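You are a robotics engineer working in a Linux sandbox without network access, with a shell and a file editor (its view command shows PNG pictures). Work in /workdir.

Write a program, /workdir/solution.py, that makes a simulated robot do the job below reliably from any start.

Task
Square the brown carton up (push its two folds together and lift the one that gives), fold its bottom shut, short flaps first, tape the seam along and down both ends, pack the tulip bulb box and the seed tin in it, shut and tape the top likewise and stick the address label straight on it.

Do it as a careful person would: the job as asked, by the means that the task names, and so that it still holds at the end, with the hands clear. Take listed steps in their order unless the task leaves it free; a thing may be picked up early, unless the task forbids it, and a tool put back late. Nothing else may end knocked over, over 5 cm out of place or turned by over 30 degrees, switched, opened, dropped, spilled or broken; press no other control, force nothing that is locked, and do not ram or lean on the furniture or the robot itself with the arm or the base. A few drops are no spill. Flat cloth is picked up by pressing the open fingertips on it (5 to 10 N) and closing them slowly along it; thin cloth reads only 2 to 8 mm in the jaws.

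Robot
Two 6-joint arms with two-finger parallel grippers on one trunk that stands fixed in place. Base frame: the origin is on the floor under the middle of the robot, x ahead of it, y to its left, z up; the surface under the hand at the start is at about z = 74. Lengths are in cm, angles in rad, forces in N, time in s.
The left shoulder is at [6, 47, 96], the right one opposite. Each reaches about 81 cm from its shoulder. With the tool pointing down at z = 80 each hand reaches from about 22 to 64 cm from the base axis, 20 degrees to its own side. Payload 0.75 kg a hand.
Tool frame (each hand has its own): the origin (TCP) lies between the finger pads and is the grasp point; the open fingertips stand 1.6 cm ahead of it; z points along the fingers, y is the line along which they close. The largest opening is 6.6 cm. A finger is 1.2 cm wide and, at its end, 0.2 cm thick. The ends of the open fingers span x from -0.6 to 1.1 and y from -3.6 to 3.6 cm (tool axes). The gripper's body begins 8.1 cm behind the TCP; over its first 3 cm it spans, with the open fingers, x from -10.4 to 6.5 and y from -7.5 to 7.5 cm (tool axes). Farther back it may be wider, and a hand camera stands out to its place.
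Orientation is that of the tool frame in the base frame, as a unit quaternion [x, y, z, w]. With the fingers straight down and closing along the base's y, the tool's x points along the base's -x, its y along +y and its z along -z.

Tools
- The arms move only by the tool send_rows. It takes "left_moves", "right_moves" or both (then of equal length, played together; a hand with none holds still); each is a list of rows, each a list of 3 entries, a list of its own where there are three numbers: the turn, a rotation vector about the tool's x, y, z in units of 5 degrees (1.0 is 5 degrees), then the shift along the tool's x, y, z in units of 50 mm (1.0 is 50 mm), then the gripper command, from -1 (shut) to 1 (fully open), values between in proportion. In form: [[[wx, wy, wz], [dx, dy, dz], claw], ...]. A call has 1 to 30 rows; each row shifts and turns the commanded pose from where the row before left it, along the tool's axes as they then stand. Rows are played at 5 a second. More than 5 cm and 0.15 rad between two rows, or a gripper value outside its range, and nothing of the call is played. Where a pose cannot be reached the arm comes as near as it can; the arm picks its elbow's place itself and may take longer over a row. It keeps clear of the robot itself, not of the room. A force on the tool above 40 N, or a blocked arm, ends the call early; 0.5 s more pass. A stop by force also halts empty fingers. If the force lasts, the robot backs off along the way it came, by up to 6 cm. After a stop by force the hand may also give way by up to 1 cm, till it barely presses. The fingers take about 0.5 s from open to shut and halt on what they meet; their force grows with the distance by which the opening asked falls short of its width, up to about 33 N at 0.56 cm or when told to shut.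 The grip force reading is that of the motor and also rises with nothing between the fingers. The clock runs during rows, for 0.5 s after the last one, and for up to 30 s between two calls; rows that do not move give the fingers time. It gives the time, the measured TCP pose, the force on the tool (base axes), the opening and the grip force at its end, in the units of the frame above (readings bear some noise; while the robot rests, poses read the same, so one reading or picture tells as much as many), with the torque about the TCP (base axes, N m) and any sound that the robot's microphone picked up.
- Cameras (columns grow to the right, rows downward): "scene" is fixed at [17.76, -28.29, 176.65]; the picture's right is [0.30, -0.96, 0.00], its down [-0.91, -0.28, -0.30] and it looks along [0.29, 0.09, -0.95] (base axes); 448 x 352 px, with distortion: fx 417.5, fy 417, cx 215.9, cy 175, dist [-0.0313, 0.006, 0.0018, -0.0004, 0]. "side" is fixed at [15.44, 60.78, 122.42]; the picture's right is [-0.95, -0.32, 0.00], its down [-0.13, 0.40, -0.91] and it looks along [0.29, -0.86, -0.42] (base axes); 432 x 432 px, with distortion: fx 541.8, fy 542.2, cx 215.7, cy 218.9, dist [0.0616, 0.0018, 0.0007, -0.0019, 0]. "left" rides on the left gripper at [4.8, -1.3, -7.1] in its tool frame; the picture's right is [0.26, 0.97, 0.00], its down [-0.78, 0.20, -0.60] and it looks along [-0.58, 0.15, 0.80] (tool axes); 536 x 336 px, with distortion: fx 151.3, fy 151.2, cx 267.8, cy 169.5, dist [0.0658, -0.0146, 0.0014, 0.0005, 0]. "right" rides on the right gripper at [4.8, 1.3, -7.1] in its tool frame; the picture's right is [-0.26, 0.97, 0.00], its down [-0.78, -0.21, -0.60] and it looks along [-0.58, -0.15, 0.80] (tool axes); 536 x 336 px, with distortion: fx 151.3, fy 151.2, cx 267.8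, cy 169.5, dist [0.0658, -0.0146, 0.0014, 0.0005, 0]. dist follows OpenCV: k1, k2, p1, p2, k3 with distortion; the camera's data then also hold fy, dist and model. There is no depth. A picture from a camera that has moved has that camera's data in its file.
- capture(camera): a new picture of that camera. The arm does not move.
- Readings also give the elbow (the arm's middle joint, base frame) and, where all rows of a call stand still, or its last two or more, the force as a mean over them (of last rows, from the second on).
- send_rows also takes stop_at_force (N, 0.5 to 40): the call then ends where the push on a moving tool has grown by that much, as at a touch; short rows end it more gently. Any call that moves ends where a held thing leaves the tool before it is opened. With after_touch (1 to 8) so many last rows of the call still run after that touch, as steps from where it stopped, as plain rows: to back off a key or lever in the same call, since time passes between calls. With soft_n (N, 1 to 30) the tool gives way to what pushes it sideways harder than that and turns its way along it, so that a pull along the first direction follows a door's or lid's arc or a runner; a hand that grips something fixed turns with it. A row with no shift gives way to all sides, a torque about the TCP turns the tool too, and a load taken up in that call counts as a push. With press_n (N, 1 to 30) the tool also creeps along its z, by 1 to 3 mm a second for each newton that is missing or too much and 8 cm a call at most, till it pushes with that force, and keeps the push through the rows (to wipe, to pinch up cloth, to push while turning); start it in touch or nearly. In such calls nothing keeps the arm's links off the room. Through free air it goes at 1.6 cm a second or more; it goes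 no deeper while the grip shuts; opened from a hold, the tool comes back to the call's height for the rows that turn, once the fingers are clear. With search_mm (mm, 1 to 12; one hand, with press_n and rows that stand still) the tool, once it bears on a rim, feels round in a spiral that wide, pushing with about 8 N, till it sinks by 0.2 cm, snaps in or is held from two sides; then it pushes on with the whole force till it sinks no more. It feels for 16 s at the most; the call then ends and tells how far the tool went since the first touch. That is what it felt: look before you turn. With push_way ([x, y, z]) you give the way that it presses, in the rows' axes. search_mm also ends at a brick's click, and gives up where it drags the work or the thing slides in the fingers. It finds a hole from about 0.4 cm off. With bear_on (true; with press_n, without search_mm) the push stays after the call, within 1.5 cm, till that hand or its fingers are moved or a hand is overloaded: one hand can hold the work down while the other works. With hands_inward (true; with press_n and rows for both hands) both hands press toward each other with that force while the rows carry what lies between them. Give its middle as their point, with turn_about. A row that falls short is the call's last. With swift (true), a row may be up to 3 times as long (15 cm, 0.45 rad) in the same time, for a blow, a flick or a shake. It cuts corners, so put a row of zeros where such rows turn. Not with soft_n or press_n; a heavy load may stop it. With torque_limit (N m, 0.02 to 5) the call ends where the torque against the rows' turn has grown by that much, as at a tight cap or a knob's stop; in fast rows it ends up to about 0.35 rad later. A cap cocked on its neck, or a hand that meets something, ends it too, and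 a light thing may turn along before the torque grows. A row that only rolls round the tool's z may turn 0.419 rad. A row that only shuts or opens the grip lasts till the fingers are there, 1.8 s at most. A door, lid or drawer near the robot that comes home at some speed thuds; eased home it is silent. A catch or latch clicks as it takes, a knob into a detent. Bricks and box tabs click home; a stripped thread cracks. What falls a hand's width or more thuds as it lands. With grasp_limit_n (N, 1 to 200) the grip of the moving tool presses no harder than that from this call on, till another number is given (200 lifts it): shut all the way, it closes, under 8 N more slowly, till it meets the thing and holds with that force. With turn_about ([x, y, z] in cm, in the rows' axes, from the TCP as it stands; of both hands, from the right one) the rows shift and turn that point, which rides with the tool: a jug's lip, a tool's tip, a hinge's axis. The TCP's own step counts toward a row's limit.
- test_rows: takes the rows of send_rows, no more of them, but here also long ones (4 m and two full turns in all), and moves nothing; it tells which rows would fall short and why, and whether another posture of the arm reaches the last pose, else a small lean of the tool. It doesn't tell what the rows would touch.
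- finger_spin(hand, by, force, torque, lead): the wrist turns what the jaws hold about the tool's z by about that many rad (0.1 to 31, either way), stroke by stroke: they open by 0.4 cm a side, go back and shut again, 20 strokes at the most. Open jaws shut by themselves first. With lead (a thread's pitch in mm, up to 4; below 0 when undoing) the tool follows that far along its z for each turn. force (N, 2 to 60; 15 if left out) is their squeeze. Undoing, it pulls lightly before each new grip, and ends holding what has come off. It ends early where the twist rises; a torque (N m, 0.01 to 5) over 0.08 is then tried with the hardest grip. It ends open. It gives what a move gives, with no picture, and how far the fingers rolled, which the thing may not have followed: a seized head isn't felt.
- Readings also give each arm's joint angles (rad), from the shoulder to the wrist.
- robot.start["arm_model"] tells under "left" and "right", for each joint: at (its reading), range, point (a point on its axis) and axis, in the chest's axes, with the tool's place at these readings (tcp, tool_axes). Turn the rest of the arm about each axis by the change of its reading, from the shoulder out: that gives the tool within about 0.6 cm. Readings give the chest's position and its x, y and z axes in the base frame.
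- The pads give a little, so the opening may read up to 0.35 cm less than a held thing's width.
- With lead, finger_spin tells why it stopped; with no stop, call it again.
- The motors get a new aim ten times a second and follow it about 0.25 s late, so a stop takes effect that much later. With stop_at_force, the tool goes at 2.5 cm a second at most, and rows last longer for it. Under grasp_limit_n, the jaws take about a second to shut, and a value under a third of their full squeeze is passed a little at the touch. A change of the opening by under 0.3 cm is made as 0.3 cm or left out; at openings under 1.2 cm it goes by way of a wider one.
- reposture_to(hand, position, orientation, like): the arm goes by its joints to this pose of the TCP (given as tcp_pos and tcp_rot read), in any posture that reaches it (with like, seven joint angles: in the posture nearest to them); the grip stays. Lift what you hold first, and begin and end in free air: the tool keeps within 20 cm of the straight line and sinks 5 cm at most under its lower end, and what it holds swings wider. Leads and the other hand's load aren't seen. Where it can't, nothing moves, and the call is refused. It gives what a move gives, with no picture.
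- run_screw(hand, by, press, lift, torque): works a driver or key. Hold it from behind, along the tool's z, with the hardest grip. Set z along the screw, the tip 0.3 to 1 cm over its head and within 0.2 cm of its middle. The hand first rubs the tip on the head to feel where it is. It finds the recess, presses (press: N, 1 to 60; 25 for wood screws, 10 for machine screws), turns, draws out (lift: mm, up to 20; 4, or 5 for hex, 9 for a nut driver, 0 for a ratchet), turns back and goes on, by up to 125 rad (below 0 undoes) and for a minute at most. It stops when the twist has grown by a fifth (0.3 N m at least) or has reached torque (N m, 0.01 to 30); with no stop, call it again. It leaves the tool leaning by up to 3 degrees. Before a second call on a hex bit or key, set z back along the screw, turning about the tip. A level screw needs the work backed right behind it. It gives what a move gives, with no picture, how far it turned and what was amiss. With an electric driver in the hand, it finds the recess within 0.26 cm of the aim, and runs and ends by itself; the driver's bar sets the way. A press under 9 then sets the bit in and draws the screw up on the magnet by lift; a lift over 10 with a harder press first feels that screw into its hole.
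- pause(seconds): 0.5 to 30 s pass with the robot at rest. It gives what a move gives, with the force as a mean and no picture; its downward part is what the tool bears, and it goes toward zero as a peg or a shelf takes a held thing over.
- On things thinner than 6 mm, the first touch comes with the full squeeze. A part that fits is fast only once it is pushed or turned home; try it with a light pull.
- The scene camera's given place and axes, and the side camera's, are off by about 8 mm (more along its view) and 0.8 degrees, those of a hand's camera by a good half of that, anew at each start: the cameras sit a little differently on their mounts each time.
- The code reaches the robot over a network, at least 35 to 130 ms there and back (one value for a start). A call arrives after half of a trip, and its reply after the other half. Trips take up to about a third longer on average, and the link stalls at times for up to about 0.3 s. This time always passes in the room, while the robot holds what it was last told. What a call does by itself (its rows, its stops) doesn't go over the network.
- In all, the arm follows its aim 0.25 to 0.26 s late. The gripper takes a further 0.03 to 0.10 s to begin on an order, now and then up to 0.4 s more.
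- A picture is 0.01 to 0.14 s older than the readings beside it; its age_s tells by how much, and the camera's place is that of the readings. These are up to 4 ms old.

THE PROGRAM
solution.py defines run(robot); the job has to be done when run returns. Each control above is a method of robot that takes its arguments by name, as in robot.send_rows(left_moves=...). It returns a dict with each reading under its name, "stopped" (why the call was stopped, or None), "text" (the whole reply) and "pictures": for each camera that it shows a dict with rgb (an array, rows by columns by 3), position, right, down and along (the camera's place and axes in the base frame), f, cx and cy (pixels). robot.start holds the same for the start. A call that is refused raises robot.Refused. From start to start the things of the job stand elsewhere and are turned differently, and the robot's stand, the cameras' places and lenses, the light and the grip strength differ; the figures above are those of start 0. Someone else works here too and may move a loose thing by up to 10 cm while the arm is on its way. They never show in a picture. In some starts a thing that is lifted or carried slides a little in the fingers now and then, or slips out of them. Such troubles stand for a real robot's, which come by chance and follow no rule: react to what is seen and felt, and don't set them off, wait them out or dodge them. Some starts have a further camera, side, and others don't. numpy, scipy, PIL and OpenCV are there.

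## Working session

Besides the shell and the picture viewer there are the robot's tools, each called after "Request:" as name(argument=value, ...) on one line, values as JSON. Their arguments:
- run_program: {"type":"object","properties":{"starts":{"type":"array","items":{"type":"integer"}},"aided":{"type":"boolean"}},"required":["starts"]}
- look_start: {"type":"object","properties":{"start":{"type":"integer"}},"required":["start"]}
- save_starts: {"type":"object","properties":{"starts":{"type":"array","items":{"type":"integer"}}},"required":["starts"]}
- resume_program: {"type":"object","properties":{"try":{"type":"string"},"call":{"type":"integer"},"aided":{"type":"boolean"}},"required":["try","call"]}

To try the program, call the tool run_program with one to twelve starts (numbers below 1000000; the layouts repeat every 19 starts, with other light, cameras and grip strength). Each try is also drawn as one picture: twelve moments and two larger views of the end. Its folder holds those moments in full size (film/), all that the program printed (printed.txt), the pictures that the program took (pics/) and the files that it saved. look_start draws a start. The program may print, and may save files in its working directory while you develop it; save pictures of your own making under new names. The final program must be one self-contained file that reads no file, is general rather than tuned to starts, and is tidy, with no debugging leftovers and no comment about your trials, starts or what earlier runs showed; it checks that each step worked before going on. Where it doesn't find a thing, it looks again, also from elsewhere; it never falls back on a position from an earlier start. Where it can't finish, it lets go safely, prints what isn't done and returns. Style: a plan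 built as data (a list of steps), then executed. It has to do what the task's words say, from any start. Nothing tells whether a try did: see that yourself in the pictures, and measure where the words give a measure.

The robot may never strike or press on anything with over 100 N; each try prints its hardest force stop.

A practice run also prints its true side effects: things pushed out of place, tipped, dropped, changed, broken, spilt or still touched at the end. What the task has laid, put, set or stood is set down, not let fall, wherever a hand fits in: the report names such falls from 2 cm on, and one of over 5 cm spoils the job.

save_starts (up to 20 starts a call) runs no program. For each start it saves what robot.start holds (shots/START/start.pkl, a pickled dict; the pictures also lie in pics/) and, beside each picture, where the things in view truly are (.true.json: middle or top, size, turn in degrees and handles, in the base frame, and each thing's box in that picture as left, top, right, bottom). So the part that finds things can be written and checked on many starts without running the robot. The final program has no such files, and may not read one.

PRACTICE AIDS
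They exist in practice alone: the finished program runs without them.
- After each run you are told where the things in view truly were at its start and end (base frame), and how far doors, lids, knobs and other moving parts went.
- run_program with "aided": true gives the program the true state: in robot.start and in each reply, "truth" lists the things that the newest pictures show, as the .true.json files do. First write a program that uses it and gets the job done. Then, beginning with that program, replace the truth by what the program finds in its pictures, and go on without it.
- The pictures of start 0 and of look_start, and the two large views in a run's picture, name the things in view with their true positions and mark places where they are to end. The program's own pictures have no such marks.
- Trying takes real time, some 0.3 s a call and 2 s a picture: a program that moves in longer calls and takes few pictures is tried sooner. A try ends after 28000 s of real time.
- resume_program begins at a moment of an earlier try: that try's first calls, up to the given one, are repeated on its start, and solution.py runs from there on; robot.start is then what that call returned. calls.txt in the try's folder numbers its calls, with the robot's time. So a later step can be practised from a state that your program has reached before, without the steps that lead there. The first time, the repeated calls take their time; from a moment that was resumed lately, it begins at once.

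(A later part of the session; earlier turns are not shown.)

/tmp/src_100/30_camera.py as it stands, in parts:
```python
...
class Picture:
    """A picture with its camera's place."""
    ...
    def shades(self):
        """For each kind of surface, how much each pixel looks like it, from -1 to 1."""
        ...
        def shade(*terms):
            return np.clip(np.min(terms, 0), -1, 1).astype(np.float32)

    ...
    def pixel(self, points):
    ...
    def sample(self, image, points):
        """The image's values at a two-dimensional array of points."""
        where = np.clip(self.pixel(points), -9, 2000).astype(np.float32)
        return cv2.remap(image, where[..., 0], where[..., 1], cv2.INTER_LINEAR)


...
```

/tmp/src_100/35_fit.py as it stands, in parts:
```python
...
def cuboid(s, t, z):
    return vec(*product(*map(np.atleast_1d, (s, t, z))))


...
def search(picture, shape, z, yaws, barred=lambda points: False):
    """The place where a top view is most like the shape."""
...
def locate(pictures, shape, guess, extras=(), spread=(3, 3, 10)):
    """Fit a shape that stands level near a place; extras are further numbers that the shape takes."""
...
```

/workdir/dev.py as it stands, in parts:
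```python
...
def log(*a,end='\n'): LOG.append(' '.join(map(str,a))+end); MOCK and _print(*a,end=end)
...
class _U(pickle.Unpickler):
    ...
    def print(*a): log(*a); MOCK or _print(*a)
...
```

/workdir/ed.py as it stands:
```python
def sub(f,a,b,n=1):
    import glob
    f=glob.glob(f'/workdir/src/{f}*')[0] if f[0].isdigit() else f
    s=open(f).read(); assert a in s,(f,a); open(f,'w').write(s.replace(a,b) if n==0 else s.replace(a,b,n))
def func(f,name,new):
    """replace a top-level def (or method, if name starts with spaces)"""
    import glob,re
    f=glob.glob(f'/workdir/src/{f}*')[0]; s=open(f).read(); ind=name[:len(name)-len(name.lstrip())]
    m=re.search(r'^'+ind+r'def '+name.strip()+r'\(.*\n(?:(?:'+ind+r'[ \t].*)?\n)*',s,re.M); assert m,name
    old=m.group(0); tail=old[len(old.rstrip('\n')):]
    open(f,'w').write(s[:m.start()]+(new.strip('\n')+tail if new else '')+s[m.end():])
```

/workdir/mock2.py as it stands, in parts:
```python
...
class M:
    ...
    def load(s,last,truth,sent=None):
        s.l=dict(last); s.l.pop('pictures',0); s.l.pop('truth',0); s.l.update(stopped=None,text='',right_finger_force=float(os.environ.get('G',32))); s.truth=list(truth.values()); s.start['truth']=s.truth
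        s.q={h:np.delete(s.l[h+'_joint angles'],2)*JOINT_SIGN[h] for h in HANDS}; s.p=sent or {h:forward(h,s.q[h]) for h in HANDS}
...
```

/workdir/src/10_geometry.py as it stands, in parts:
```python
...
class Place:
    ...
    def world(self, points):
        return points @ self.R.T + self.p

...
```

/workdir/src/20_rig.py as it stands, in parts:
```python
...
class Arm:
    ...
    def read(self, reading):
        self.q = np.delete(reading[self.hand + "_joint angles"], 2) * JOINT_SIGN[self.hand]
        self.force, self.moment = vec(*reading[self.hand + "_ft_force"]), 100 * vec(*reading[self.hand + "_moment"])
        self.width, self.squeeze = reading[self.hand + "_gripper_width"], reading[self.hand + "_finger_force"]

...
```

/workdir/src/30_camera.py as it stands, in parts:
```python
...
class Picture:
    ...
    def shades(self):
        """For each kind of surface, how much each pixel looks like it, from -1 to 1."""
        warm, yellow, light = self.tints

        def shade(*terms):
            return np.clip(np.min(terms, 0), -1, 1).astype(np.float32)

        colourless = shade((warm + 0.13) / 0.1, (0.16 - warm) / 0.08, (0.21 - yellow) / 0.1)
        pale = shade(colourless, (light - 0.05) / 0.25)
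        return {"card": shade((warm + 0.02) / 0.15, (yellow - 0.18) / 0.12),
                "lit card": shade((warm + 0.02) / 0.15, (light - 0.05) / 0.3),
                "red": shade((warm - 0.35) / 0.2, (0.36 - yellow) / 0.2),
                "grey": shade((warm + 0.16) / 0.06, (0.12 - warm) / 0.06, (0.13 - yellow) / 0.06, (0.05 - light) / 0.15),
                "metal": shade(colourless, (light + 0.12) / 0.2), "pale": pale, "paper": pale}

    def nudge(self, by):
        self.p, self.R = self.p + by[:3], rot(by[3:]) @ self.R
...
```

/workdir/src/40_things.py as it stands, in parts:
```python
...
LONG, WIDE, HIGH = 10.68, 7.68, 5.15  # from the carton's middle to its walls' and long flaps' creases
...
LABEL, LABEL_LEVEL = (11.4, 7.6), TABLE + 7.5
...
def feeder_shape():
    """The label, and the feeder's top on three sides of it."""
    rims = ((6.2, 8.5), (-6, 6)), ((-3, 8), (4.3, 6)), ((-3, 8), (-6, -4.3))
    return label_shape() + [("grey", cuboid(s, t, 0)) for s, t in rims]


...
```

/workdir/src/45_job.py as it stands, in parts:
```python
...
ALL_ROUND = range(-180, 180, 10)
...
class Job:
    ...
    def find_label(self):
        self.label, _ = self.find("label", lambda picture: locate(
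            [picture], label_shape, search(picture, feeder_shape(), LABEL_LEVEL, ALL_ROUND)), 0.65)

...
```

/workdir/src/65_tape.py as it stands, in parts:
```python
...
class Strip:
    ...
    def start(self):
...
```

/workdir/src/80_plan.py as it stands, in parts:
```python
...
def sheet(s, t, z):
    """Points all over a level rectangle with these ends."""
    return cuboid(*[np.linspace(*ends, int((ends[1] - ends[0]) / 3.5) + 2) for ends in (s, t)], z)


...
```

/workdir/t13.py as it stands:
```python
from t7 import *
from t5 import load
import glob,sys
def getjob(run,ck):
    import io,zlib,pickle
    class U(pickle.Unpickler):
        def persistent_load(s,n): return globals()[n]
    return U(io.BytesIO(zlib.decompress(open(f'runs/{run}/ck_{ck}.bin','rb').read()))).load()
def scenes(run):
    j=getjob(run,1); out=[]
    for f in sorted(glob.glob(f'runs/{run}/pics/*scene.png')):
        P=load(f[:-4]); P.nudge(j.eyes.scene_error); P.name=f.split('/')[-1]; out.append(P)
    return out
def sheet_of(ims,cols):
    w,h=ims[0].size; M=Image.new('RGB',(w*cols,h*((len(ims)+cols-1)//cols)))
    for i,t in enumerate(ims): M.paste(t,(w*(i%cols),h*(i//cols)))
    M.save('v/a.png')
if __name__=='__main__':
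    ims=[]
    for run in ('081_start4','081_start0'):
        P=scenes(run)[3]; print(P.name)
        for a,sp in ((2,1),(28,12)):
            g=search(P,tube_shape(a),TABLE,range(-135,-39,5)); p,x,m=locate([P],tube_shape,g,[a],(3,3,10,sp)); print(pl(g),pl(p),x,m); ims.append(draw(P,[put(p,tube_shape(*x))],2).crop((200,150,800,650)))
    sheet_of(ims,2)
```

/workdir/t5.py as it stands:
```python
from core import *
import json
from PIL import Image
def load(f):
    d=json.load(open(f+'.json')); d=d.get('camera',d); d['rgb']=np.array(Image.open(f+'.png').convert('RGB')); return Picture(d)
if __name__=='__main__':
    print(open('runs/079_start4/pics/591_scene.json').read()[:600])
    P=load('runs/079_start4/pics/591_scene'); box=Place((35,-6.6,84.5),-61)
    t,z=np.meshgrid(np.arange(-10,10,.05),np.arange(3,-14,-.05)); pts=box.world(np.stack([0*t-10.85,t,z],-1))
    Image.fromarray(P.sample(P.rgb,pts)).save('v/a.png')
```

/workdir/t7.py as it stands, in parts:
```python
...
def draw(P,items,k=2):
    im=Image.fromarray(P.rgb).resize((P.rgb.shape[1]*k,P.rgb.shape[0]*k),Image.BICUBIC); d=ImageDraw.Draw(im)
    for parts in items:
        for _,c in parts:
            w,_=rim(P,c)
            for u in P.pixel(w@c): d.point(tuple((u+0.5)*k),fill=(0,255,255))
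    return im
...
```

```bash
cd /workdir && python3 - <<'E'
from ed import *
sub('30','''        pale = shade(colourless, (light - 0.05) / 0.25)
''','')
sub('30','''"metal": shade(colourless, (light + 0.12) / 0.2), "pale": pale, "paper": pale}''','''"metal": shade(colourless, (light + 0.12) / 0.2),
                "pale": shade(colourless, (light - 0.05) / 0.25),
                "paper": shade(colourless, (light - 0.25) / 0.3)}''')
E
cat > t32.py <<'E'
# label match on all saved starts and all runs' pictures, for thresholds
from t13 import *
import os
Ps=[]
for d in sorted(glob.glob('shots/*'),key=lambda d:int(d.split('/')[-1])):
    s=pickle.load(open(d+'/start.pkl','rb')); Ps.append((d,Picture(s['pictures']['scene'])))
for d,P in Ps:
    w,y,l=P.tints; out=[]
    col=np.clip(np.min([(w + 0.13) / 0.1, (0.16 - w) / 0.08, (0.21 - y) / 0.1],0),-1,1)
    g=search(P,feeder_shape(),LABEL_LEVEL,ALL_ROUND)
    for th,wd in ((0.05,0.25),(0.15,0.3),(0.25,0.3),(0.35,0.3)):
        P.shades['paper']=np.clip(np.minimum(col,(l-th)/wd),-1,1).astype(np.float32)
        p,x,m=locate([P],label_shape,g); out.append(f'{m:.2f}')
    c=P.sample(l,p.world(sheet((-5,5),(-3,3),0))[None])
    print(d[6:],*out,np.percentile(c,70).round(2),end=' | ')
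E
python3 t32.py; grep -h "see label" runs/10*/log.txt runs/09[5-9]*/log.txt | sed 's/.*m=\([0-9.]*\).*/\1/' | sort | uniq -c | tr '\n' ';' | tr -s ' '
```

```text
0 0.98 1.00 1.00 1.00 0.83 | 1 0.96 1.00 1.00 1.00 0.88 | 2 0.85 0.87 0.89 0.89 0.9 | 3 0.73 0.98 1.00 1.00 0.88 | 4 0.55 0.77 0.89 0.87 0.89 | 5 0.96 0.96 1.00 1.00 0.79 | 6 0.60 0.64 0.60 0.60 0.71 | 7 0.40 0.40 0.38 0.38 0.45 | 8 0.94 0.98 0.98 0.98 0.76 | 9 0.21 0.21 0.21 0.19 -0.48 | 10 0.51 0.59 0.63 0.65 0.72 | 11 0.98 0.98 1.00 1.00 0.95 | 12 0.96 0.96 1.00 1.00 0.86 | 13 0.45 0.39 0.00 0.00 0.17 | 14 0.89 0.89 0.93 0.93 0.98 | 15 0.96 1.00 1.00 1.00 0.92 | 16 0.81 0.83 0.83 0.83 0.93 | 17 0.55 0.55 0.58 0.60 1.04 | 18 0.71 0.81 1.00 1.00 0.87 | 200 0.77 0.79 0.79 0.78 0.81 | 201 0.71 0.77 0.75 0.75 0.92 | 202 0.48 0.48 0.52 0.54 0.98 | 203 0.96 0.98 1.00 1.00 0.85 | 204 0.96 0.98 1.00 0.98 0.81 | 205 0.96 0.98 1.00 1.00 0.8 | 206 0.74 0.75 0.77 0.77 0.89 | 207 0.47 0.43 0.43 0.42 0.8 | 208 0.96 0.96 1.00 1.00 0.82 | 209 0.51 0.51 0.87 0.98 0.95 | 210 0.98 0.98 1.00 1.00 0.88 | 211 0.88 0.90 0.90 0.87 0.86 | 212 0.90 0.92 0.96 0.96 0.9 | 213 0.76 0.91 0.98 1.00 0.84 | 214 0.96 0.96 0.96 0.96 0.86 | 215 0.38 0.38 0.36 0.34 0.64 | 216 0.37 0.37 0.37 0.35 0.83 | 217 0.94 0.90 0.90 0.90 0.86 | 218 1.00 1.00 1.00 1.00 0.79 | 219 0.63 0.65 0.67 0.67 0.8 |  2 0.47; 4 0.51; 1 0.52; 1 0.53; 1 0.58; 1 0.59; 1 0.60; 4 0.62; 2 0.67; 1 0.69; 1 0.71; 2 0.72; 2 0.73; 1 0.75; 1 0.76; 1 0.77; 1 0.79; 1 0.81; 1 0.83; 1 0.87; 2 0.89; 10 0.94; 29 0.96; 6 0.98;
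```

```bash
cd /workdir && python3 - <<'E'
from ed import *
sub('30','(light - 0.25) / 0.3)}','(light - 0.3) / 0.3)}')
sub('45','LABEL_LEVEL, ALL_ROUND)), 0.65)','LABEL_LEVEL, ALL_ROUND)), 0.55)')
E
for k in "tulip" "seed" "tape gun" "lying" "standing" "held"; do echo $k; grep -h "see $k" runs/10*/log.txt runs/09[5-9]*/log.txt | sed 's/.*m=\([0-9]\.[0-9]\).*/\1/' | sort | uniq -c | tr '\n' ';' | tr -s ' '; echo; done; grep -H "see \(tulip\|seed\)" runs/10*/log.txt runs/09[5-9]*/log.txt | grep "m=0.[0-7]" | cut -c6-120 | sed 's/log.txt: *see//' | head -60
```

```text
tulip
 2 0.0; 1 0.5; 1 0.6; 12 0.7; 33 0.8; 66 0.9; 104 1.0;
seed
 4 0.0; 1 0.8; 4 0.9; 211 1.0;
tape gun
 1 0.1; 2 0.2; 3 0.3; 1 0.5; 10 0.6; 76 0.7; 19 0.8;
lying
 12 0.8; 467 0.9; 28 1.0;
standing
 4 0.0; 18 0.1; 23 0.2; 51 0.3; 121 0.4; 35 0.5; 39 0.6; 20 0.7; 8 0.8; 11 0.9;
held
 4 0.0; 1 0.1; 1 0.2; 6 0.3; 8 0.4; 19 0.5; 1 0.6;
100_start10/ seed tin (35.6,22.0,-0)  m=0.00 #83 err [8.1 4.7] 24
100_start9/ tulip bulb box (35.3,6.7,52)  m=0.79 #57 err [0.4 0.1] -1
100_start9/ tulip bulb box (35.3,6.7,52)  m=0.79 #57 err [0.4 0.1] -1
100_start9/ seed tin (34.2,30.0,-0)  m=0.00 #391 err [-2.1  7.3] -38
101_start10/ seed tin (35.6,22.0,-0)  m=0.00 #83 err [7.5 3.1] 24
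102_start22/ tulip bulb box (37.0,4.0,52)  m=0.00 #65 err [-0.5 -7.4] -2
102_start32/ tulip bulb box (24.5,0.0,74)  m=0.77 #57 err [0.2 0.1] 1
102_start32/ tulip bulb box (24.5,0.0,74)  m=0.77 #57 err [0.2 0.1] 1
105_start20/ tulip bulb box (46.1,24.2,-2)  m=0.61 #401 err [ 0.7 -0.4] -0
105_start32/ tulip bulb box (24.5,0.0,74)  m=0.77 #57 err [0.2 0.1] 1
105_start32/ tulip bulb box (24.5,0.0,74)  m=0.77 #57 err [0.2 0.1] 1
105_start37/ tulip bulb box (33.9,12.7,59)  m=0.06 #62 err [-3.6  2.3] 4
096_start13/ tulip bulb box (24.7,-0.1,74)  m=0.79 #57 err [0.4 0. ] 1
096_start13/ tulip bulb box (24.7,-0.1,74)  m=0.79 #57 err [0.4 0. ] 1
097_start1/ tulip bulb box (45.0,-0.5,-3)  m=0.52 #65 err [ 0.4 -0.3] -1
097_start13/ tulip bulb box (24.7,-0.1,74)  m=0.79 #57 err [0.4 0. ] 1
097_start13/ tulip bulb box (24.7,-0.1,74)  m=0.79 #57 err [0.4 0. ] 1
099_start6/ seed tin (24.7,14.6,-0)  m=0.00 #82 err [1.5 7.3] -28
099_start9/ tulip bulb box (35.3,6.6,52)  m=0.79 #57 err [0.4 0. ] -1
099_start9/ tulip bulb box (35.3,6.6,52)  m=0.79 #57 err [0.4 0. ] -1
```

```bash
cd /workdir && cat src/20_rig.py
```

```text
# ---------------------------------------------------------------- moving the arms

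PARK = {"left": vec(-0.35, -0.85, 2.25, 0, 1.55, -0.35), "right": vec(-0.8, -0.75, 2.15, 0, 1.55, -0.8)}


def grip_for(width):
    return width / 3.3 - 1


class Arm:
    """One arm: what calibration found out about it, and what it was last told."""

    def __init__(self, hand, reading):
        self.hand = hand
        self.offset = np.zeros(6)  # true joint angles less their readings
        self.base = np.zeros(3)  # shift of the whole arm
        self.mount = np.zeros(6)  # shift and turn of its camera, in the camera's axes
        self.grip = 1.0
        self.push = np.zeros(3)  # force that the tool is to exert
        self.adrift = True  # in a posture that straight moves may not get out of
        self.bear()
        self.restart(reading)

    def bear(self, weight=0, centre=0 * Z, lever=0 * Z):
        """Note what the hand holds: its weight, and where that and the push act in the tool's frame."""
        self.weight, self.centre, self.lever = weight, centre, lever

    def restart(self, reading):
        """Take up from where the arm has come to rest."""
        self.read(reading)
        self.goal, self.sent = self.q.copy(), forward(self.hand, self.q)
        self.drag, self.trim = np.zeros(6), np.zeros(6)
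        self.unsure = True  # of the pose that the robot counts its rows from

    def read(self, reading):
        self.q = np.delete(reading[self.hand + "_joint angles"], 2) * JOINT_SIGN[self.hand]
        self.force, self.moment = vec(*reading[self.hand + "_ft_force"]), 100 * vec(*reading[self.hand + "_moment"])
        self.width, self.squeeze = reading[self.hand + "_gripper_width"], reading[self.hand + "_finger_force"]

    def true(self, q):
        return shifted(forward(self.hand, q + self.offset), self.base)

    @property
    def pose(self):
        return self.true(self.q)

    @property
    def target(self):
        return self.true(self.goal)

    @property
    def parked(self):
        return np.abs(self.goal - PARK[self.hand]).max() < 0.05

    def solve(self, pose, near):
        q = inverse(self.hand, shifted(pose, -self.base), near + self.offset)
        return None if q is None else q - self.offset

    def leeway(self, q, path):
        """The least room to the joint limits along a path begun in posture q."""
        least = room(q)
        for a, b in zip(path, path[1:]):
            count = int(max(vec(*gap(a, b)) / (3, 0.1))) + 1
            for i in range(1, count + 1):
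                before, q = q, self.solve(between(a, b, i / count), q)
                if q is None:
                    return -9.0
                least = min(least, room(q), 0.6 - np.abs(q - before).max())
        return least

    def posture(self, path):
        """The leeway and joint angles of the best posture to begin a path in."""
        options = [q - self.offset for q in postures(self.hand, shifted(path[0], -self.base))]
        rated = [(self.leeway(q, path), q) for q in options]
        return max(rated, key=lambda r: min(r[0], 0.15) - 0.01 * np.abs(r[1] - self.goal).sum(), default=(-9.0, None))

    def capped(self, push):
        """As much of a push as the soft arm can exert without counting as blocked."""
        lever, lag = jacobian(self.hand, self.goal)[:3], (self.target.p - self.pose.p) @ unit(push)
        return push * np.clip((4.6 - lag) / norm(lever @ (lever.T @ push / 100 / STIFFNESS)), 0, 1)

    def order(self, goal):
        """The pose to command so that the joints get to goal, given friction and the push."""
        self.drag = np.clip(self.drag + (goal - self.goal) / FRICTION.clip(rad(0.2)), -1, 1)
        self.goal = goal
        p, R = forward(self.hand, goal)
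        wrench = sum(np.r_[force, skew(R @ at) @ force] for force, at in ((self.push, self.lever), (self.weight * Z, self.centre)))
        give = jacobian(self.hand, goal).T @ wrench / 100 / STIFFNESS
        q = goal - SAG + FRICTION * self.drag + self.trim + give
        return forward(self.hand, np.clip(q, JOINT_LOW + 0.005, JOINT_HIGH - 0.005))

    def row(self, pose, grip):
        before = self.sent
        self.sent = pose = between(before, pose, 1 / max(1, *vec(*gap(before, pose)) / (4.95, 0.149)))
        spin, shift = rotvec(before.R.T @ pose.R), before.R.T @ (pose.p - before.p)
        return [(spin / rad(5)).tolist(), (shift / 5).tolist(), float(np.clip(grip, -1, 1))]


class Rig:
    """Moves both arms through true poses."""

    def __init__(self, robot):
        self.robot = robot
        self.arms = {hand: Arm(hand, robot.start) for hand in HANDS}
        self.left, self.right = self.arms.values()
        self.heard, self.moves = "", 0

    def note(self, reading, hands):
        """Take in a reply. A stop makes the measured pose the commanded one, also for a resting hand."""
        self.moves += 1
        self.heard += " ".join(re.findall(r"heard: (.*)", reading["text"])) + " "
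        resting = {hand: forward(hand, arm.q) for hand, arm in self.arms.items() if hand not in hands}
        for arm in self.arms.values():
            arm.read(reading)
        if reading["stopped"]:
            for hand in hands:
                self.arms[hand].restart(reading)
            for hand, pose in resting.items():
                self.arms[hand].sent, self.arms[hand].unsure = pose, True
                self.stay(hand)
            raise Stopped(reading["stopped"])

    def send(self, orders, **options):
        """Command equally long lists of (pose, grip); take up again after a row that fell a little short."""
        done, count, misses = 0, min(map(len, orders.values())), 0
        while done < count:
            batch = {hand: orders[hand][done:done + 30] for hand in orders}
            moves = {hand + "_moves": [self.arms[hand].row(*order) for order in batch[hand]] for hand in batch}
            reading = self.robot.send_rows(**moves, **options)
            self.note(reading, batch)
            short = re.findall(r"(left|right) hand out of reach.*?row (\d+)", reading["text"])
            played = min([int(row) for _, row in short] + [30, count - done])
            for hand in batch if short else ():
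                self.arms[hand].sent = batch[hand][played - 1][0]
            for hand, _ in short:
                self.arms[hand].sent, self.arms[hand].adrift = forward(hand, self.arms[hand].q), True
            done, misses = done + played, misses + bool(short)
            if misses > 4 or any(gap(self.arms[hand].sent, batch[hand][played - 1][0])[0] > 4 for hand, _ in short):
                for arm in map(self.arms.get, batch):
                    arm.goal = arm.q.copy()
                raise Stopped(f"the {short[0][0]} hand fell short")

    def play(self, tracks, hold=0, push=None, grip=None, **options):
        """Play equally long lists of joint angles, changing over to the given pushes and grips on the way."""
        arms = [self.arms[hand] for hand in tracks]
        orders, count = {arm.hand: [(arm.sent, arm.grip)] for arm in arms}, len(tracks[arms[0].hand])
        for i in range(count):
            for arm in arms:
                arm.push = arm.push + ((push or {}).get(arm.hand, arm.push) - arm.push) / (count - i)
                arm.grip = arm.grip + ((grip or {}).get(arm.hand, arm.grip) - arm.grip) / (count - i)
            stride = max(np.abs(tracks[arm.hand][i] - arm.goal).max() for arm in arms)
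            legs = [(orders[arm.hand][-1][0], arm.order(tracks[arm.hand][i])) for arm in arms]
            parts = int(max(stride / 0.25, *[max(vec(*gap(*leg)) / (4.9, 0.147)) for leg in legs])) + 1
            for arm, leg in zip(arms, legs):
                orders[arm.hand] += [(between(*leg, (k + 1) / parts), arm.grip) for k in range(parts)]
        self.send({hand: rows[1:] + rows[-1:] * hold for hand, rows in orders.items()}, **options)

    def move(self, step=3.0, swing=0.11, left=None, right=None, **options):
        """Go straight through a pose or list of poses, by step cm and swing rad a row at most."""
        paths = {hand: [self.arms[hand].target] + ([path] if isinstance(path, Pose) else list(path))
                 for hand, path in zip(HANDS, (left, right)) if path is not None}
        tracks = {hand: [self.arms[hand].goal] for hand in paths}
        for i in range(min(map(len, paths.values())) - 1):
            count = int(max(max(vec(*gap(*path[i:i + 2])) / (step, swing)) for path in paths.values()) + 0.999)
            for hand, path in paths.items():
                for k in range(max(count, 1)):
                    q = self.arms[hand].solve(between(*path[i:i + 2], (k + 1) / max(count, 1)), tracks[hand][-1])
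                    if room(q) < -0.16:
                        raise Trouble(f"the {hand} hand cannot reach {path[i + 1].p.round()}")
                    tracks[hand].append(q)
        self.play({hand: track[1:] for hand, track in tracks.items()}, **options)

    def swing(self, **goals):
        """Go by the joints to these angles."""
        tracks = {}
        for hand, q in goals.items():
            arm = self.arms[hand]
            arm.trim = np.zeros(6)
            if arm.adrift or q[4] * arm.goal[4] < 0:
                self.reposture(arm, q)
            else:
                tracks[hand] = (arm.goal, q)
        if tracks:
            count = 1
            for hand, (a, b) in tracks.items():
                way = [forward(hand, q) for q in np.linspace(a, b, 9)]
                need = [8 * max(vec(*gap(*leg)) / (4.4, 0.135)) for leg in zip(way, way[1:])]
                count = max(count, int(max(*need, np.abs(b - a).max() / 0.2)) + 1)
            self.play({hand: np.linspace(a, b, count + 1)[1:] for hand, (a, b) in tracks.items()})

    def reposture(self, arm, q):
        arm.sent = arm.order(q)
        for _ in range(3):
            try:
                reading = self.robot.reposture_to(
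                    hand=arm.hand, position=arm.sent.p.tolist(),
                    orientation=Rotation.from_matrix(arm.sent.R).as_quat().tolist(),
                    like=np.insert(q * JOINT_SIGN[arm.hand], 2, 0).tolist())
            except self.robot.Refused:
                continue
            arm.adrift = arm.unsure = False
            return self.note(reading, [arm.hand])
        arm.restart(self.robot.pause(seconds=0.5))
        raise Trouble(f"the {arm.hand} arm cannot change its posture")

    def fly(self, **paths):
        """Go by the joints to the first pose of each path, in a posture that can follow the rest."""
        goals = {}
        for hand, path in paths.items():
            path = [path] if isinstance(path, Pose) else list(path)
            leeway, goals[hand] = self.arms[hand].posture(path)
            if leeway < -0.16:
                raise Trouble(f"the {hand} hand cannot work at {path[0].p.round()}")
        self.vault(**goals)

    def vault(self, **goals):
        """Go to these joint angles by way of a safe height."""
        for stage in ({hand: raised(hand, self.arms[hand].goal) for hand in goals},
                      {hand: raised(hand, q) for hand, q in goals.items()}, goals):
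            self.swing(**{hand: q for hand, q in stage.items() if np.abs(q - self.arms[hand].goal).max() > 0.03})

    def park(self, *hands):
        self.vault(**{hand: PARK[hand] for hand in hands or HANDS})
        for hand in hands or HANDS:
            if self.arms[hand].unsure:
                self.reposture(self.arms[hand], PARK[hand])

    def touch(self, hand, goal, force=5):
        """Feel the way toward goal; tell whether the tool met something."""
        try:
            self.move(step=0.25, stop_at_force=force, **{hand: goal})
        except Stopped:
            return True
        return False

    def stay(self, *hands, rows=1, **options):
        self.play({hand: [self.arms[hand].goal] * rows for hand in hands}, **options)

    def press(self, rows=2, **pushes):
        self.stay(*pushes, rows=rows, push=pushes)

    def jaws(self, rows=3, limit=None, **grips):
        for hand, grip in grips.items():
            self.arms[hand].grip = grip
        self.stay(*grips, rows=rows, **({} if limit is None else {"grasp_limit_n": limit}))

    def settle(self, *hands, within=0.15, tries=3):
        """In free air, take out what friction has left of the last move."""
        for _ in range(tries):
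            off = [hand for hand in hands if gap(self.arms[hand].pose, self.arms[hand].target)[0] > within]
            if not off:
                return
            for arm in map(self.arms.get, off):
                error = arm.goal - arm.q
                way = np.where(np.abs(error) > rad(0.08), np.sign(error), 0)
                arm.drag = np.where(way != 0, way, arm.drag)
                arm.trim = np.clip(arm.trim + 0.8 * error * np.abs(way), -rad(1.5), rad(1.5))
            self.stay(*off, rows=2)
```

```bash
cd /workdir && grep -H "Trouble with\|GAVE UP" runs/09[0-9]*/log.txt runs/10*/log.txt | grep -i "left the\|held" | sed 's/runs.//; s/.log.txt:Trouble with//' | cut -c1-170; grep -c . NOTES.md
```

```text
100_start12 'take the tape gun': stopped in row 5 (right hand): the held thing left the tool; the commanded pose is now the measured one
100_start3 'take the tape gun': stopped in row 4 (right hand): the held thing left the tool; the commanded pose is now the measured one
101_start3 'tape the bottom': stopped in row 8 (right hand): the held thing left the tool; the commanded pose is now the measured one
101_start6 'stand the seed tin out of the way': stopped in row 5 (left hand): the held thing left the tool; the commanded pose is now the measured one
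101_start6 'take the tape gun': stopped in row 1 (right hand): the held thing left the tool; the commanded pose is now the measured one
101_start6 letting go: stopped in row 8 (right hand): the held thing left the tool; the commanded pose is now the measured one
74
```

```bash
cd /workdir && cat src/55_square.py
```

```text
# ---------------------------------------------------------------- squaring the carton and standing it up
# The lying carton's frame has its origin on the table at the left fold, and s toward the right fold.

def on_flat(flat, z):
    return flat.tool(FLAT / 2, 0, z, 180, 90, 90)


def at_left_fold(flat, s, z, pitch=66):
    return flat.tool(s, 0, z, 0, pitch, -90)


def at_right_fold(flat, s, z, pitch=92):
    return flat.tool(FLAT + s + 0.2 + 0.015 * (pitch - 80), 0, z, 180, pitch, 90)


def behind_left_fold(flat, s, z=0, angle=0):
    """The open left hand as a stop: on the table while the wall is a wedge, flatter once the wall is steep."""
    steep = np.interp(angle, (55, 85), (0, 1))
    return flat.tool(s, 0, z + 0.6 + 1.1 * steep, 0, 38 - 7 * steep)


def span_at(angle):
    """The right jaws open along with the fold, or it wedges between the fingertips."""
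    return np.interp(angle, (55, 100, 125), (4.9, 6.2, 6.6))


def astride_fold(flat, angle, sink=0.6):
    """The open right hand, with one finger on the top wall and the other outside the raised right fold."""
    depth = np.interp(angle, (40, 65), (2.2, 1.5))
    pitch = deg(np.arccos(depth / span_at(angle)))
    back = span_at(angle) / 2 * sin(pitch) + depth / np.tan(rad(max(angle, pitch)))
    s, z = 2 * (LONG + WIDE * cos(angle)) + 0.15, CARD + 2 * WIDE * sin(angle)
    return flat.tool(s - back, 0, z - sink - depth / 2, 180, pitch, 90)


def slide_carton(job, goal):
    """Press on the flat carton and take it along, circling a little where it has to turn much."""
    rig, start = job.rig, job.flat
    ends = [place.moved(FLAT / 2) for place in (start, goal)]
    laps = int(max(0, abs(wrap(goal.yaw - start.yaw)) / 2 - norm(ends[1].p - ends[0].p)) / 7 + 0.8)
    path = []
    for share in np.linspace(0, 1, 8 * laps + 2):
        middle, round_about = ends[0].toward(ends[1], share), 1.2 * (heading(360 * laps * share) - X)
        twist = 0.6 * wrap(middle.yaw - start.yaw)  # the fingertips slip round by some of their turn
        path.append(on_flat(Place(middle.p + round_about, middle.yaw + twist).moved(-FLAT / 2), 0.7))
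    rig.right.grip = 1
    rig.fly(right=[on_flat(start, 12), *path])
    rig.move(right=on_flat(start, 2.5))
    rig.settle("right")
    rig.move(right=path[0], step=0.6)
    rig.press(right=np.clip(rig.right.force[2] - 26, -9, 0) * Z)
    rig.move(right=path, step=0.7, swing=0.04, hold=2)
    for _ in range(2):
        lag = (path[-1].p - rig.right.pose.p) * (1, 1, 0)
        rig.move(right=shifted(rig.right.target, lag), step=0.7, hold=1)
    rig.move(right=path[-1])
    rig.press(right=0 * Z)
    rig.move(right=shifted(path[-1], 11 * Z))
    rig.park()
    job.flat = goal


def crack_carton(job, force):
    """Push the two folds together, and lift the right one as it gives."""
    rig, flat = job.rig, job.flat

    def rising(angle, off=0):
        return flat.tool(2 * (LONG + WIDE * cos(angle)) + 0.25 + off, 0, 2 * WIDE * sin(angle) - 0.6, 180, 87, 90)

    def squeeze(push):
        push = norm(rig.right.capped(flat.way(-push)))
        return {"left": rig.left.capped(flat.way(0.8 * push, 0, -5 - 0.22 * push)), "right": flat.way(-push)}

    def span():
        return norm(tip_of(rig.right.pose) - tip_of(rig.left.pose))

    def rise(angles, push):
        rig.move(left=[at_left_fold(flat, -0.3, left_z, np.interp(a, (35, 65), (66, 58))) for a in angles],
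                 right=[rising(a) for a in angles], step=1, push=squeeze(push))
        job.trace("hands")

    job.angle = 22
    rig.left.grip = rig.right.grip = -1
    rig.fly(left=[at_left_fold(flat, *stage) for stage in ((-2, 10, 62), (-1, 0), (-1, 0, 58))],
            right=[at_right_fold(flat, 1, 12), at_right_fold(flat, 1, 0), rising(70)])
    rig.move(left=at_left_fold(flat, -1, 3), right=at_right_fold(flat, 1, 3))
    rig.settle(*HANDS)
    rig.move(left=at_left_fold(flat, -1, 1.2), right=at_right_fold(flat, 1, 1.2), step=0.4)
    rig.touch("left", at_left_fold(flat, -1, -1.5), 7)
    rig.press(left=-11 * Z)
    rig.touch("right", at_right_fold(flat, 1, -1.5), 7)
    (s, _, left_z), (_, _, right_z) = flat.local(tip_of(rig.left.target)), flat.local(tip_of(rig.right.pose))
    flat = flat.moved(s + 0.3)
    rig.move(right=at_right_fold(flat, -0.3, right_z + 0.2, 89), step=0.3)
    for rows in (6, 2):
        rig.press(rows=rows, **squeeze(force))
    job.trace("hands")
    opened = span() - 0.9
    rig.move(right=at_right_fold(flat, -0.6, 2.1, 89), step=0.4)
    rig.move(right=at_right_fold(flat, -0.6, 2.1, 85), swing=0.02, hold=2, push=squeeze(force))
    rise(range(15, 36, 5), 12)
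    if span() > opened:
        rig.press(rows=6, **squeeze(force))
        rise([35], 12)
    if span() < opened:
        rise(range(40, 71, 5), 6)
        back = [rising(55), rising(40), rising(35, 3)]
    else:
        back = [rising(20), rising(8), rising(8, 3)]
    rig.move(right=[*back, shifted(back[-1], 8 * Z)], step=1.5, push={"right": 0 * Z})
    rig.press(left=0 * Z)
    rig.move(left=[at_left_fold(flat, -1.8, 1, 58), at_left_fold(flat, -2.5, 10, 60)], step=1.5)
    rig.park()


def overbend_carton(job, shift):
    """Raise the walls, take the carton right by shift, and lean it well past square, so that it springs back to square."""
    rig, flat, first = job.rig, job.flat, min(job.angle, 95)
    along, moved = flat.way(1), flat.moved(shift)
    near = shifted(astride_fold(flat, first, 0), 2.2 * along)
    outward = azimuth(flat.p - SHOULDER["left"])
    facing = outward + np.copysign(max(abs(flat.yaw - outward), 8), flat.yaw - outward)  # keeps the left wrist bent

    def stop(*stage, by=0):
        return behind_left_fold(Place(flat.at(by), facing), *stage)

    rig.left.grip, rig.right.grip = 1, grip_for(span_at(first))
    rig.fly(left=[stop(-3, 7, 90), stop(-2, 0, first), stop(0, 0, 100, by=shift)],
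            right=[shifted(near, 8 * Z), near, astride_fold(flat, 100), astride_fold(moved, 135)])
    rig.move(left=stop(-1.8, 1.5, first), right=shifted(near, 1.5 * Z))
    rig.move(left=stop(-0.9, 1, first), right=near, step=0.5)
    rig.settle(*HANDS, within=0.2)
    if first < 55:
        rig.touch("left", stop(-0.9, -0.8, first), 7)
    low = np.clip(rig.left.target.p[2] - stop(0, 0, first).p[2], -0.4, 0.5)
    rig.move(left=stop(-0.6, low, first), right=astride_fold(flat, first + 1, 0), step=0.5,
             push={"left": -6 * (first < 55) * Z})
    job.trace("tube")
    for last, push, down in ((55, 4, 6), (100, 3, 0)):
        angles = np.arange(last, first, -5)[::-1]
        if len(angles):
            rig.move(left=[stop(-0.4 - 0.005 * a, low * (a < 85), a) for a in angles],
                     right=[astride_fold(flat, a) for a in angles], step=1, grip={"right": grip_for(span_at(last))},
                     push={"left": 0.6 * push * along - down * Z, "right": -push * along})
            first = last
            job.trace("tube")
    if shift:
        rig.move(left=stop(-0.9, 0.3, 100, by=shift), right=astride_fold(moved, 100), step=1, push={"left": 2.5 * along})
    rig.move(right=astride_fold(moved, 100, 1), hold=1, push={"right": -4 * along - 7 * Z})
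    rig.move(left=[stop(s, z, 100, by=shift) for s, z in ((-5, 2.5), (-8, 10), (-12, 19))], step=2, push={"left": 0 * Z})
    rig.move(right=[astride_fold(moved, a, 0.7) for a in (105, 110, 115, 120, 125)], step=1, grip={"right": 1})
    rig.touch("right", astride_fold(moved, 136), 9)
    rig.stay("right", rows=12)
    job.trace("tube")
    rig.move(right=[astride_fold(moved, a, 0.5) for a in range(125, 99, -5)], step=1, push={"right": 0 * Z})
    rig.move(right=shifted(rig.right.target, -8 * rig.right.target.R[:, 2]))
    rig.park()
    job.flat, job.angle = moved, 85


def to_near_flap(top, pitch, swivel):
    """The way of the right hand onto the near flap of the lying carton's top wall."""
    def hand(depth, extra):
        R = aim(top.yaw + 90, pitch + extra, -90) @ turn(Y, swivel)
        return tip(top.at(0, -HIGH - 1.3) - depth * R[:, 2], R)

    return [shifted(hand(9, 10), 7 * Z), shifted(hand(8.5, 5), -1.3 * Z), shifted(hand(4, 2), -0.5 * Z), hand(0, 0)]


def top_wall(flat, angle):
    return flat.moved(LONG + 2 * WIDE * cos(angle), 0, CARD / 2 + 2 * WIDE * sin(angle))


def standing_up(top, goal, pitch, swivel):
    """The way of the pinched flap from the lying carton to the one that stands on its top flaps."""
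    def hand(place, z, pitch):
        return tip(place.at(z=z), aim(place.yaw + 90, pitch, -90) @ turn(Y, swivel))

    start, end = top.moved(t=-HIGH - 1.3), goal.moved(t=WIDE, z=1.3)
    return [hand(start, 11, pitch), hand(start.toward(end, 0.4), 15, 42), hand(end.moved(t=-3), 10, 72),
            hand(end, 3.5, 87), hand(end, -0.3, 87), hand(end, 8, 80)]


def stand_carton(job, goal, pitch, swivel):
    """Pinch a bottom flap, let the carton hang from it, and set it down on its top flaps."""
    rig, top = job.rig, top_wall(job.flat, job.angle)
    approach, way = to_near_flap(top, pitch, swivel), standing_up(top, goal, pitch, swivel)
    rig.right.grip = 1
    rig.fly(right=approach + way)
    rig.move(right=approach[1])
    rig.settle("right")
    rig.move(right=approach[2:], step=1.5)
    for limit in (15, 200):
        if rig.right.width > 0.8:
            rig.jaws(rows=6, limit=limit, right=-1)
    job.trace("hands")
    rig.move(right=way[:4], push={"right": 0.9 * Z})
    rig.settle("right")
    rig.move(right=way[4], step=0.7, hold=1, push={"right": 0 * Z})
    job.trace("hands")
    rig.jaws(right=0)
    rig.move(right=way[5])
    rig.park()
    job.box = goal
```

```bash
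cd /workdir && cat src/65_tape.py
```

```text
# ---------------------------------------------------------------- taping

def lifting_way(job, dip):
    """The way onto the gun's handle, up, round to where the gun points outward, and to the carton's right end."""
    gun, home, hanging = job.gun, job.places["gun"], held_pose(*HELD)
    facing, outward = gun.yaw + 90 - 90 * job.gun_side, azimuth(home.p - SHOULDER["right"])

    def way(lean, up, off, long_way):
        by = wrap(outward + off - facing)
        by -= long_way * np.copysign(360, by)
        lifting = [Pose(gun.at(1 + s, 0, 1 + z), aim(facing, pitch)) for s, z, pitch in ((0, 20, 90 - lean), (0, 0, 90 - lean), (2, 14, 85 - lean))]
        turning = [Pose(gun.moved(6).toward(home.moved(7), share).at(z=up), aim(facing + share * by, 70 - abs(lean) / 2))
                   for share in np.linspace(0, 1, 7)]
        return [*lifting, *turning, Pose(home.at(10, 0, 33), aim(outward + off, 15)),
                *[with_gun(hanging, job.box, *stage) for stage in ((22, 4, -15, -6), (18, 3, -10, -6))]]

    def clear(way):
        noses = [pose.p + far * (job.gun_side * cos(dip) * np.cross(pose.R[:, 1], Z) - sin(dip) * Z)
                 for pose, far in product(way[4:-3], (14, NOSE))]
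        return min(job.clearance(hand_points(way[:3]), gun) + 1, job.clearance(vec(*noses), gun) - 3)

    return best_way(job.rig.right, (way(*how) for how in product((0, 25, -25), (31, 26), (45, 60, 30), (0, 1))), clear=clear)


def take_gun(job):
    """Pinch the handle from above, lift it so that the gun swings down in the pinch, and show it to the cameras."""
    rig, path = job.rig, lifting_way(job, 52)
    rig.right.grip = 1
    rig.fly(right=path)
    rig.move(right=shifted(path[1], 3 * Z))
    rig.settle("right")
    rig.move(right=path[1], step=1)
    rig.jaws(rows=5, limit=200, right=-1)
    expect(1.8 < rig.right.width < 2.8, "the fingers missed the tape gun's handle")
    rig.move(right=path[2:-3], step=2.5, push={"right": GUN_WEIGHT * Z})
    rig.right.push = 0 * Z
    job.hold_gun(held_pose(*HELD))
    dip = deg(np.arccos(min(PAD_GRIP * rig.right.squeeze / (GUN_WEIGHT * GUN_CENTRE[0]), 0.75)))
    pitch = dip - HELD[0]
    for _ in range(3):
        rig.move(right=[Pose(path[-3].p, aim(azimuth(path[-3].R[:, 2]), pitch)), *path[-2:]], step=2.5, hold=2)
        job.find_gun_in_hand()
        pitch -= 0.5 * (HELD[0] - job.slant)
        if job.slant > HELD[0] - 3:
            break
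        rig.move(right=path[-2], step=2.5)


def gun_over(box, s, z, lean, t=0):
    """The gun's pose with the roller's middle at a point over the seam; it leans back by lean."""
    R = box.R @ turn(Y, -lean) @ np.column_stack([-Z, -X, Y])
    return Pose(box.at(s, t, z) - R @ ROLLER, R)


def with_gun(held, box, *stage):
    gun = gun_over(box, *stage)
    R = gun.R @ held.R.T
    return Pose(gun.p - R @ held.p, R)


class Strip:
    """Lays one strip: up the left end, along the seam, down the right end. Each 2 cm that stick are heard to rip."""

    WALL, TOP = LONG + CARD / 2 + ROLLER_RADIUS, CARD / 2 + ROLLER_RADIUS
    APPROACH = (20, 6, -20, -6), (8, 6, -15, -8), (-12, 5, -8, -8), (-15.5, 3, -5, -6)

    def __init__(self, job):
        self.job, self.rig, self.box = job, job.rig, job.box
        self.stage, self.width = (-15, -5, 0), job.rig.right.width
        self.line = self.side = 0.0  # where the seam has been felt to be, and how far the arm has to aim off it

    def hand(self, *stage):
        return with_gun(self.job.held, self.box, *stage)

    @property
    def roller(self):
        pose = self.rig.right.pose
        return self.box.local(pose.p + pose.R @ self.rig.right.lever)

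    @property
    def lag(self):
        """How far the roller has given way, told by how far the handle has forced the jaws apart."""
        return np.interp(self.rig.right.width - self.width, (0.01, 0.04, 0.8), (0.6, 1.7, 7.5))

    def roll(self, s, z, lean, along=0, down=0, step=0.7, **options):
        """Move the roller, keeping it over the seam and pushing with these forces; give the number of rips."""
        stages = np.linspace(self.stage, (s, z, lean), int(abs(lean - self.stage[2]) / 6) + 2)[1:]
        self.stage, self.rig.heard = stages[-1], ""
        self.rig.move(right=[self.hand(*stage, self.line + self.side) for stage in stages], step=step,
                      push={"right": self.box.way(along, 0, -down)}, **options)
        self.side = np.clip(self.side + 0.5 * (self.line - self.roller[1]), -1.2, 1.2)
        self.job.trace("roller")
        return self.rig.heard.count("rip")

    def stick(self, stage, onward, off, along=0, down=0):
        """Roll on to a stage; where nothing rips, roll a little onward, then lift off and feel for the seam to either side."""
        if self.roll(*stage, along, down):
            return
        stage, middle = vec(*stage) + (*onward, 0), self.line
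        for by in (-1.9, 1.9, -3.6, 3.6, None):
            if self.roll(*stage, 1.3 * along, 1.3 * down, hold=1):
                return
            expect(by and "snap" not in self.rig.heard, "the tape does not stick")
            for self.line in (self.line, middle + by):
                self.roll(*stage + (*off, 0))

    def start(self):
        arm = self.rig.right
        self.rig.move(step=2.5, right=[self.hand(*stage) for stage in (*self.APPROACH, (-15.5, -2, 0, -2), self.stage)])
        for self.line in (0, -1.8, 1.8):
            self.roll(-14, -5, -2, step=1.5)
            self.rig.settle("right", within=0.2)
            self.roll(-self.WALL - 0.5, -5, -2)
            bite, rips, free = 2.2, 0, arm.moment  # the gun gives way in the pinch
            for z in (-5, -4.5, -3.7, -2.6, -1.2):
                rips += self.roll(bite - self.WALL, z, 1, 5, hold=int(not rips))
                force = abs((arm.moment - free) @ arm.pose.R[:, 2]) / arm.lever[0]
                bite += np.clip(0.5 * (5 - force), 0, 0.8) * (not rips)
            rips += self.roll(0.8 - self.WALL, -0.3, -2, 2)
            if rips:
                break
            self.roll(-14, -1, -2)
        expect(rips > 1, "the tape did not stick to the left end")
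        for s in (0.6 - self.WALL, -9):
            self.roll(s, self.TOP + 0.6, -4)

    def run_along(self):
        """The left hand makes way only once the tape has taken on both flaps."""
        force = 9
        self.roll(-9.4, self.TOP - 0.2, -4, 0, force, hold=1)
        expect(self.roller[2] > self.TOP - 1.2, "the roller is not on the carton")
        for s in np.linspace(-7.1, 6.7, 6):
            self.stick((s, self.TOP - 0.2, -6), (0.6, 0), (0, 1.2), 1, force)
            expect(self.lag < 3, "the roller has stuck")
            force = np.clip(force + 0.5 * (6 - self.rig.right.force[2]), 5, 16)
            if self.job.holding == across_seam:
                hold_carton(self.job, beside_seam, grip=-1)
        self.roll(9.4, self.TOP - 0.2, -6, 1, force)
        self.roll(10, self.TOP + 0.3, -8)
        self.roll(self.WALL + 1.5, self.TOP + 1, -70, step=2.5)

    def finish(self):
        z = self.lag - 1.3
        self.roll(self.WALL + 1.7, z, -90, step=2)
        self.stick((self.WALL, z, -90), (-0.4, -0.5), (1.8, 0), -6)
        for z in np.arange(self.stage[1] - 0.6, -6, -0.6):
            ripped = self.roll(self.stage[0], z, -90, -7)
            if self.roller[2] - self.lag < (-3.1 if ripped else -5):
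                break
        for lean in (-50, -40, -32, -24, -16):
            self.roll(self.WALL, -4.3, lean, -4, step=2)
            if "snap" in self.rig.heard:
                break
        self.rig.move(right=self.hand(self.WALL + 6, -3, lean), step=1.5, push={"right": 0 * Z})
        expect("snap" in self.rig.heard, "the blade did not cut the tape")

    def withdraw(self):
        """Take the gun off the carton from wherever it is."""
        stages = [stage for stage in self.APPROACH[::-1] if stage[0] > min(self.roller[0], 20) - 7]
        self.rig.move(right=[self.hand(*stage) for stage in stages], step=2, push={"right": 0 * Z})


def return_gun(job):
    """Stand the gun on its nose and lower the handle till it lies as it lay."""
    rig, gun = job.rig, job.places["gun"]
    reach = (NOSE - job.held.R[:, 0] @ (PINCH * Z - job.held.p)) * X

    def hand(dip, pitch, az, up=0):
        pinch = gun.at(NOSE) + (up + 0.8 * sin(dip)) * Z - aim(gun.yaw + az, dip - 90) @ reach
        R = aim(gun.yaw + az, pitch)
        return Pose(pinch - PINCH * R[:, 2], R)

    def way(pitch, az):
        return [*[hand(66, 66 - job.slant, az, up) for up in (8, 2)],
                *[hand(dip, np.interp(dip, (0, 66), (pitch, 66 - job.slant)), np.interp(dip, (0, 30), (0.3 * az, az)))
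                  for dip in range(66, -1, -11)]]

    Strip(job).withdraw()
    path = best_way(rig.right, (way(pitch, az) for az in (0, 15, 30) for pitch in (70, 52, 90)), onward=True)
    rig.move(right=path[:2], step=2.5)
    rig.settle("right", within=0.3)
    job.trace("gun")
    rig.right.bear()
    rig.move(right=path[2:], step=1.5)
    job.trace("gun")
    rig.jaws(rows=4, right=0.6)
    job.held = None
    rig.move(right=shifted(rig.right.target, 14 * Z))
    rig.park("right")
```

```bash
cd /workdir && cat > t33.py <<'E'
from t13 import *
import re
def pic_after(run,step,cam='scene'):
    """first scene picture after checkpoint"""
    n=int(re.search(rf'== {step} call (\d+)',open(f'runs/{run}/log.txt').read()).group(1))
    calls=open(f'runs/{run}/calls.txt').read().split('\n')
    k=sum(1 for l in calls if re.match(r'\s*(\d+)',l) and int(re.match(r'\s*(\d+)',l).group(1))<=n and 'capture' in l and cam in l)
    return k+1
if __name__=='__main__':
  ims=[]
  for run in ('105_start41','105_start44','105_start46','105_start20'):
    S=scenes(run)
    for st in (15,16,17):
        j=getjob(run,st); P=S[pic_after(run,st)-(st==15)]
        c=P.pixel(j.box.p).astype(int); k=3
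        box=((c[0]-65)*k,(c[1]-65)*k,(c[0]+65)*k,(c[1]+65)*k)
        ims.append(draw(P,[],k).crop(box))
        g=j.box.world(cuboid(np.arange(-LONG,LONG,0.5),np.arange(-WIDE,WIDE,0.5),-3))[None]
        print(run,st,[(s,((P.sample(P.shades[s],g)>0).sum()/4)) for s in ('metal','pale')])
  sheet_of(ims,3)
E
head -3 runs/105_start41/calls.txt | cut -c1-150; grep capture runs/105_start41/calls.txt | head -2; python3 t33.py
```

```text
1 1.1 s reposture_to
2 2.0 s reposture_to
3 6.1 s send_rows
5 7.2 s capture
8 11.6 s capture
105_start41 15 [('metal', np.float64(74.0)), ('pale', np.float64(73.0))]
105_start41 16 [('metal', np.float64(77.0)), ('pale', np.float64(76.25))]
105_start41 17 [('metal', np.float64(76.5)), ('pale', np.float64(75.75))]
105_start44 15 [('metal', np.float64(60.0)), ('pale', np.float64(60.0))]
105_start44 16 [('metal', np.float64(59.75)), ('pale', np.float64(59.5))]
105_start44 17 [('metal', np.float64(59.5)), ('pale', np.float64(59.0))]
105_start46 15 [('metal', np.float64(51.75)), ('pale', np.float64(51.5))]
105_start46 16 [('metal', np.float64(52.75)), ('pale', np.float64(52.25))]
105_start46 17 [('metal', np.float64(51.75)), ('pale', np.float64(51.5))]
105_start20 15 [('metal', np.float64(66.25)), ('pale', np.float64(66.25))]
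105_start20 16 [('metal', np.float64(66.0)), ('pale', np.float64(66.0))]
105_start20 17 [('metal', np.float64(66.25)), ('pale', np.float64(66.25))]
```

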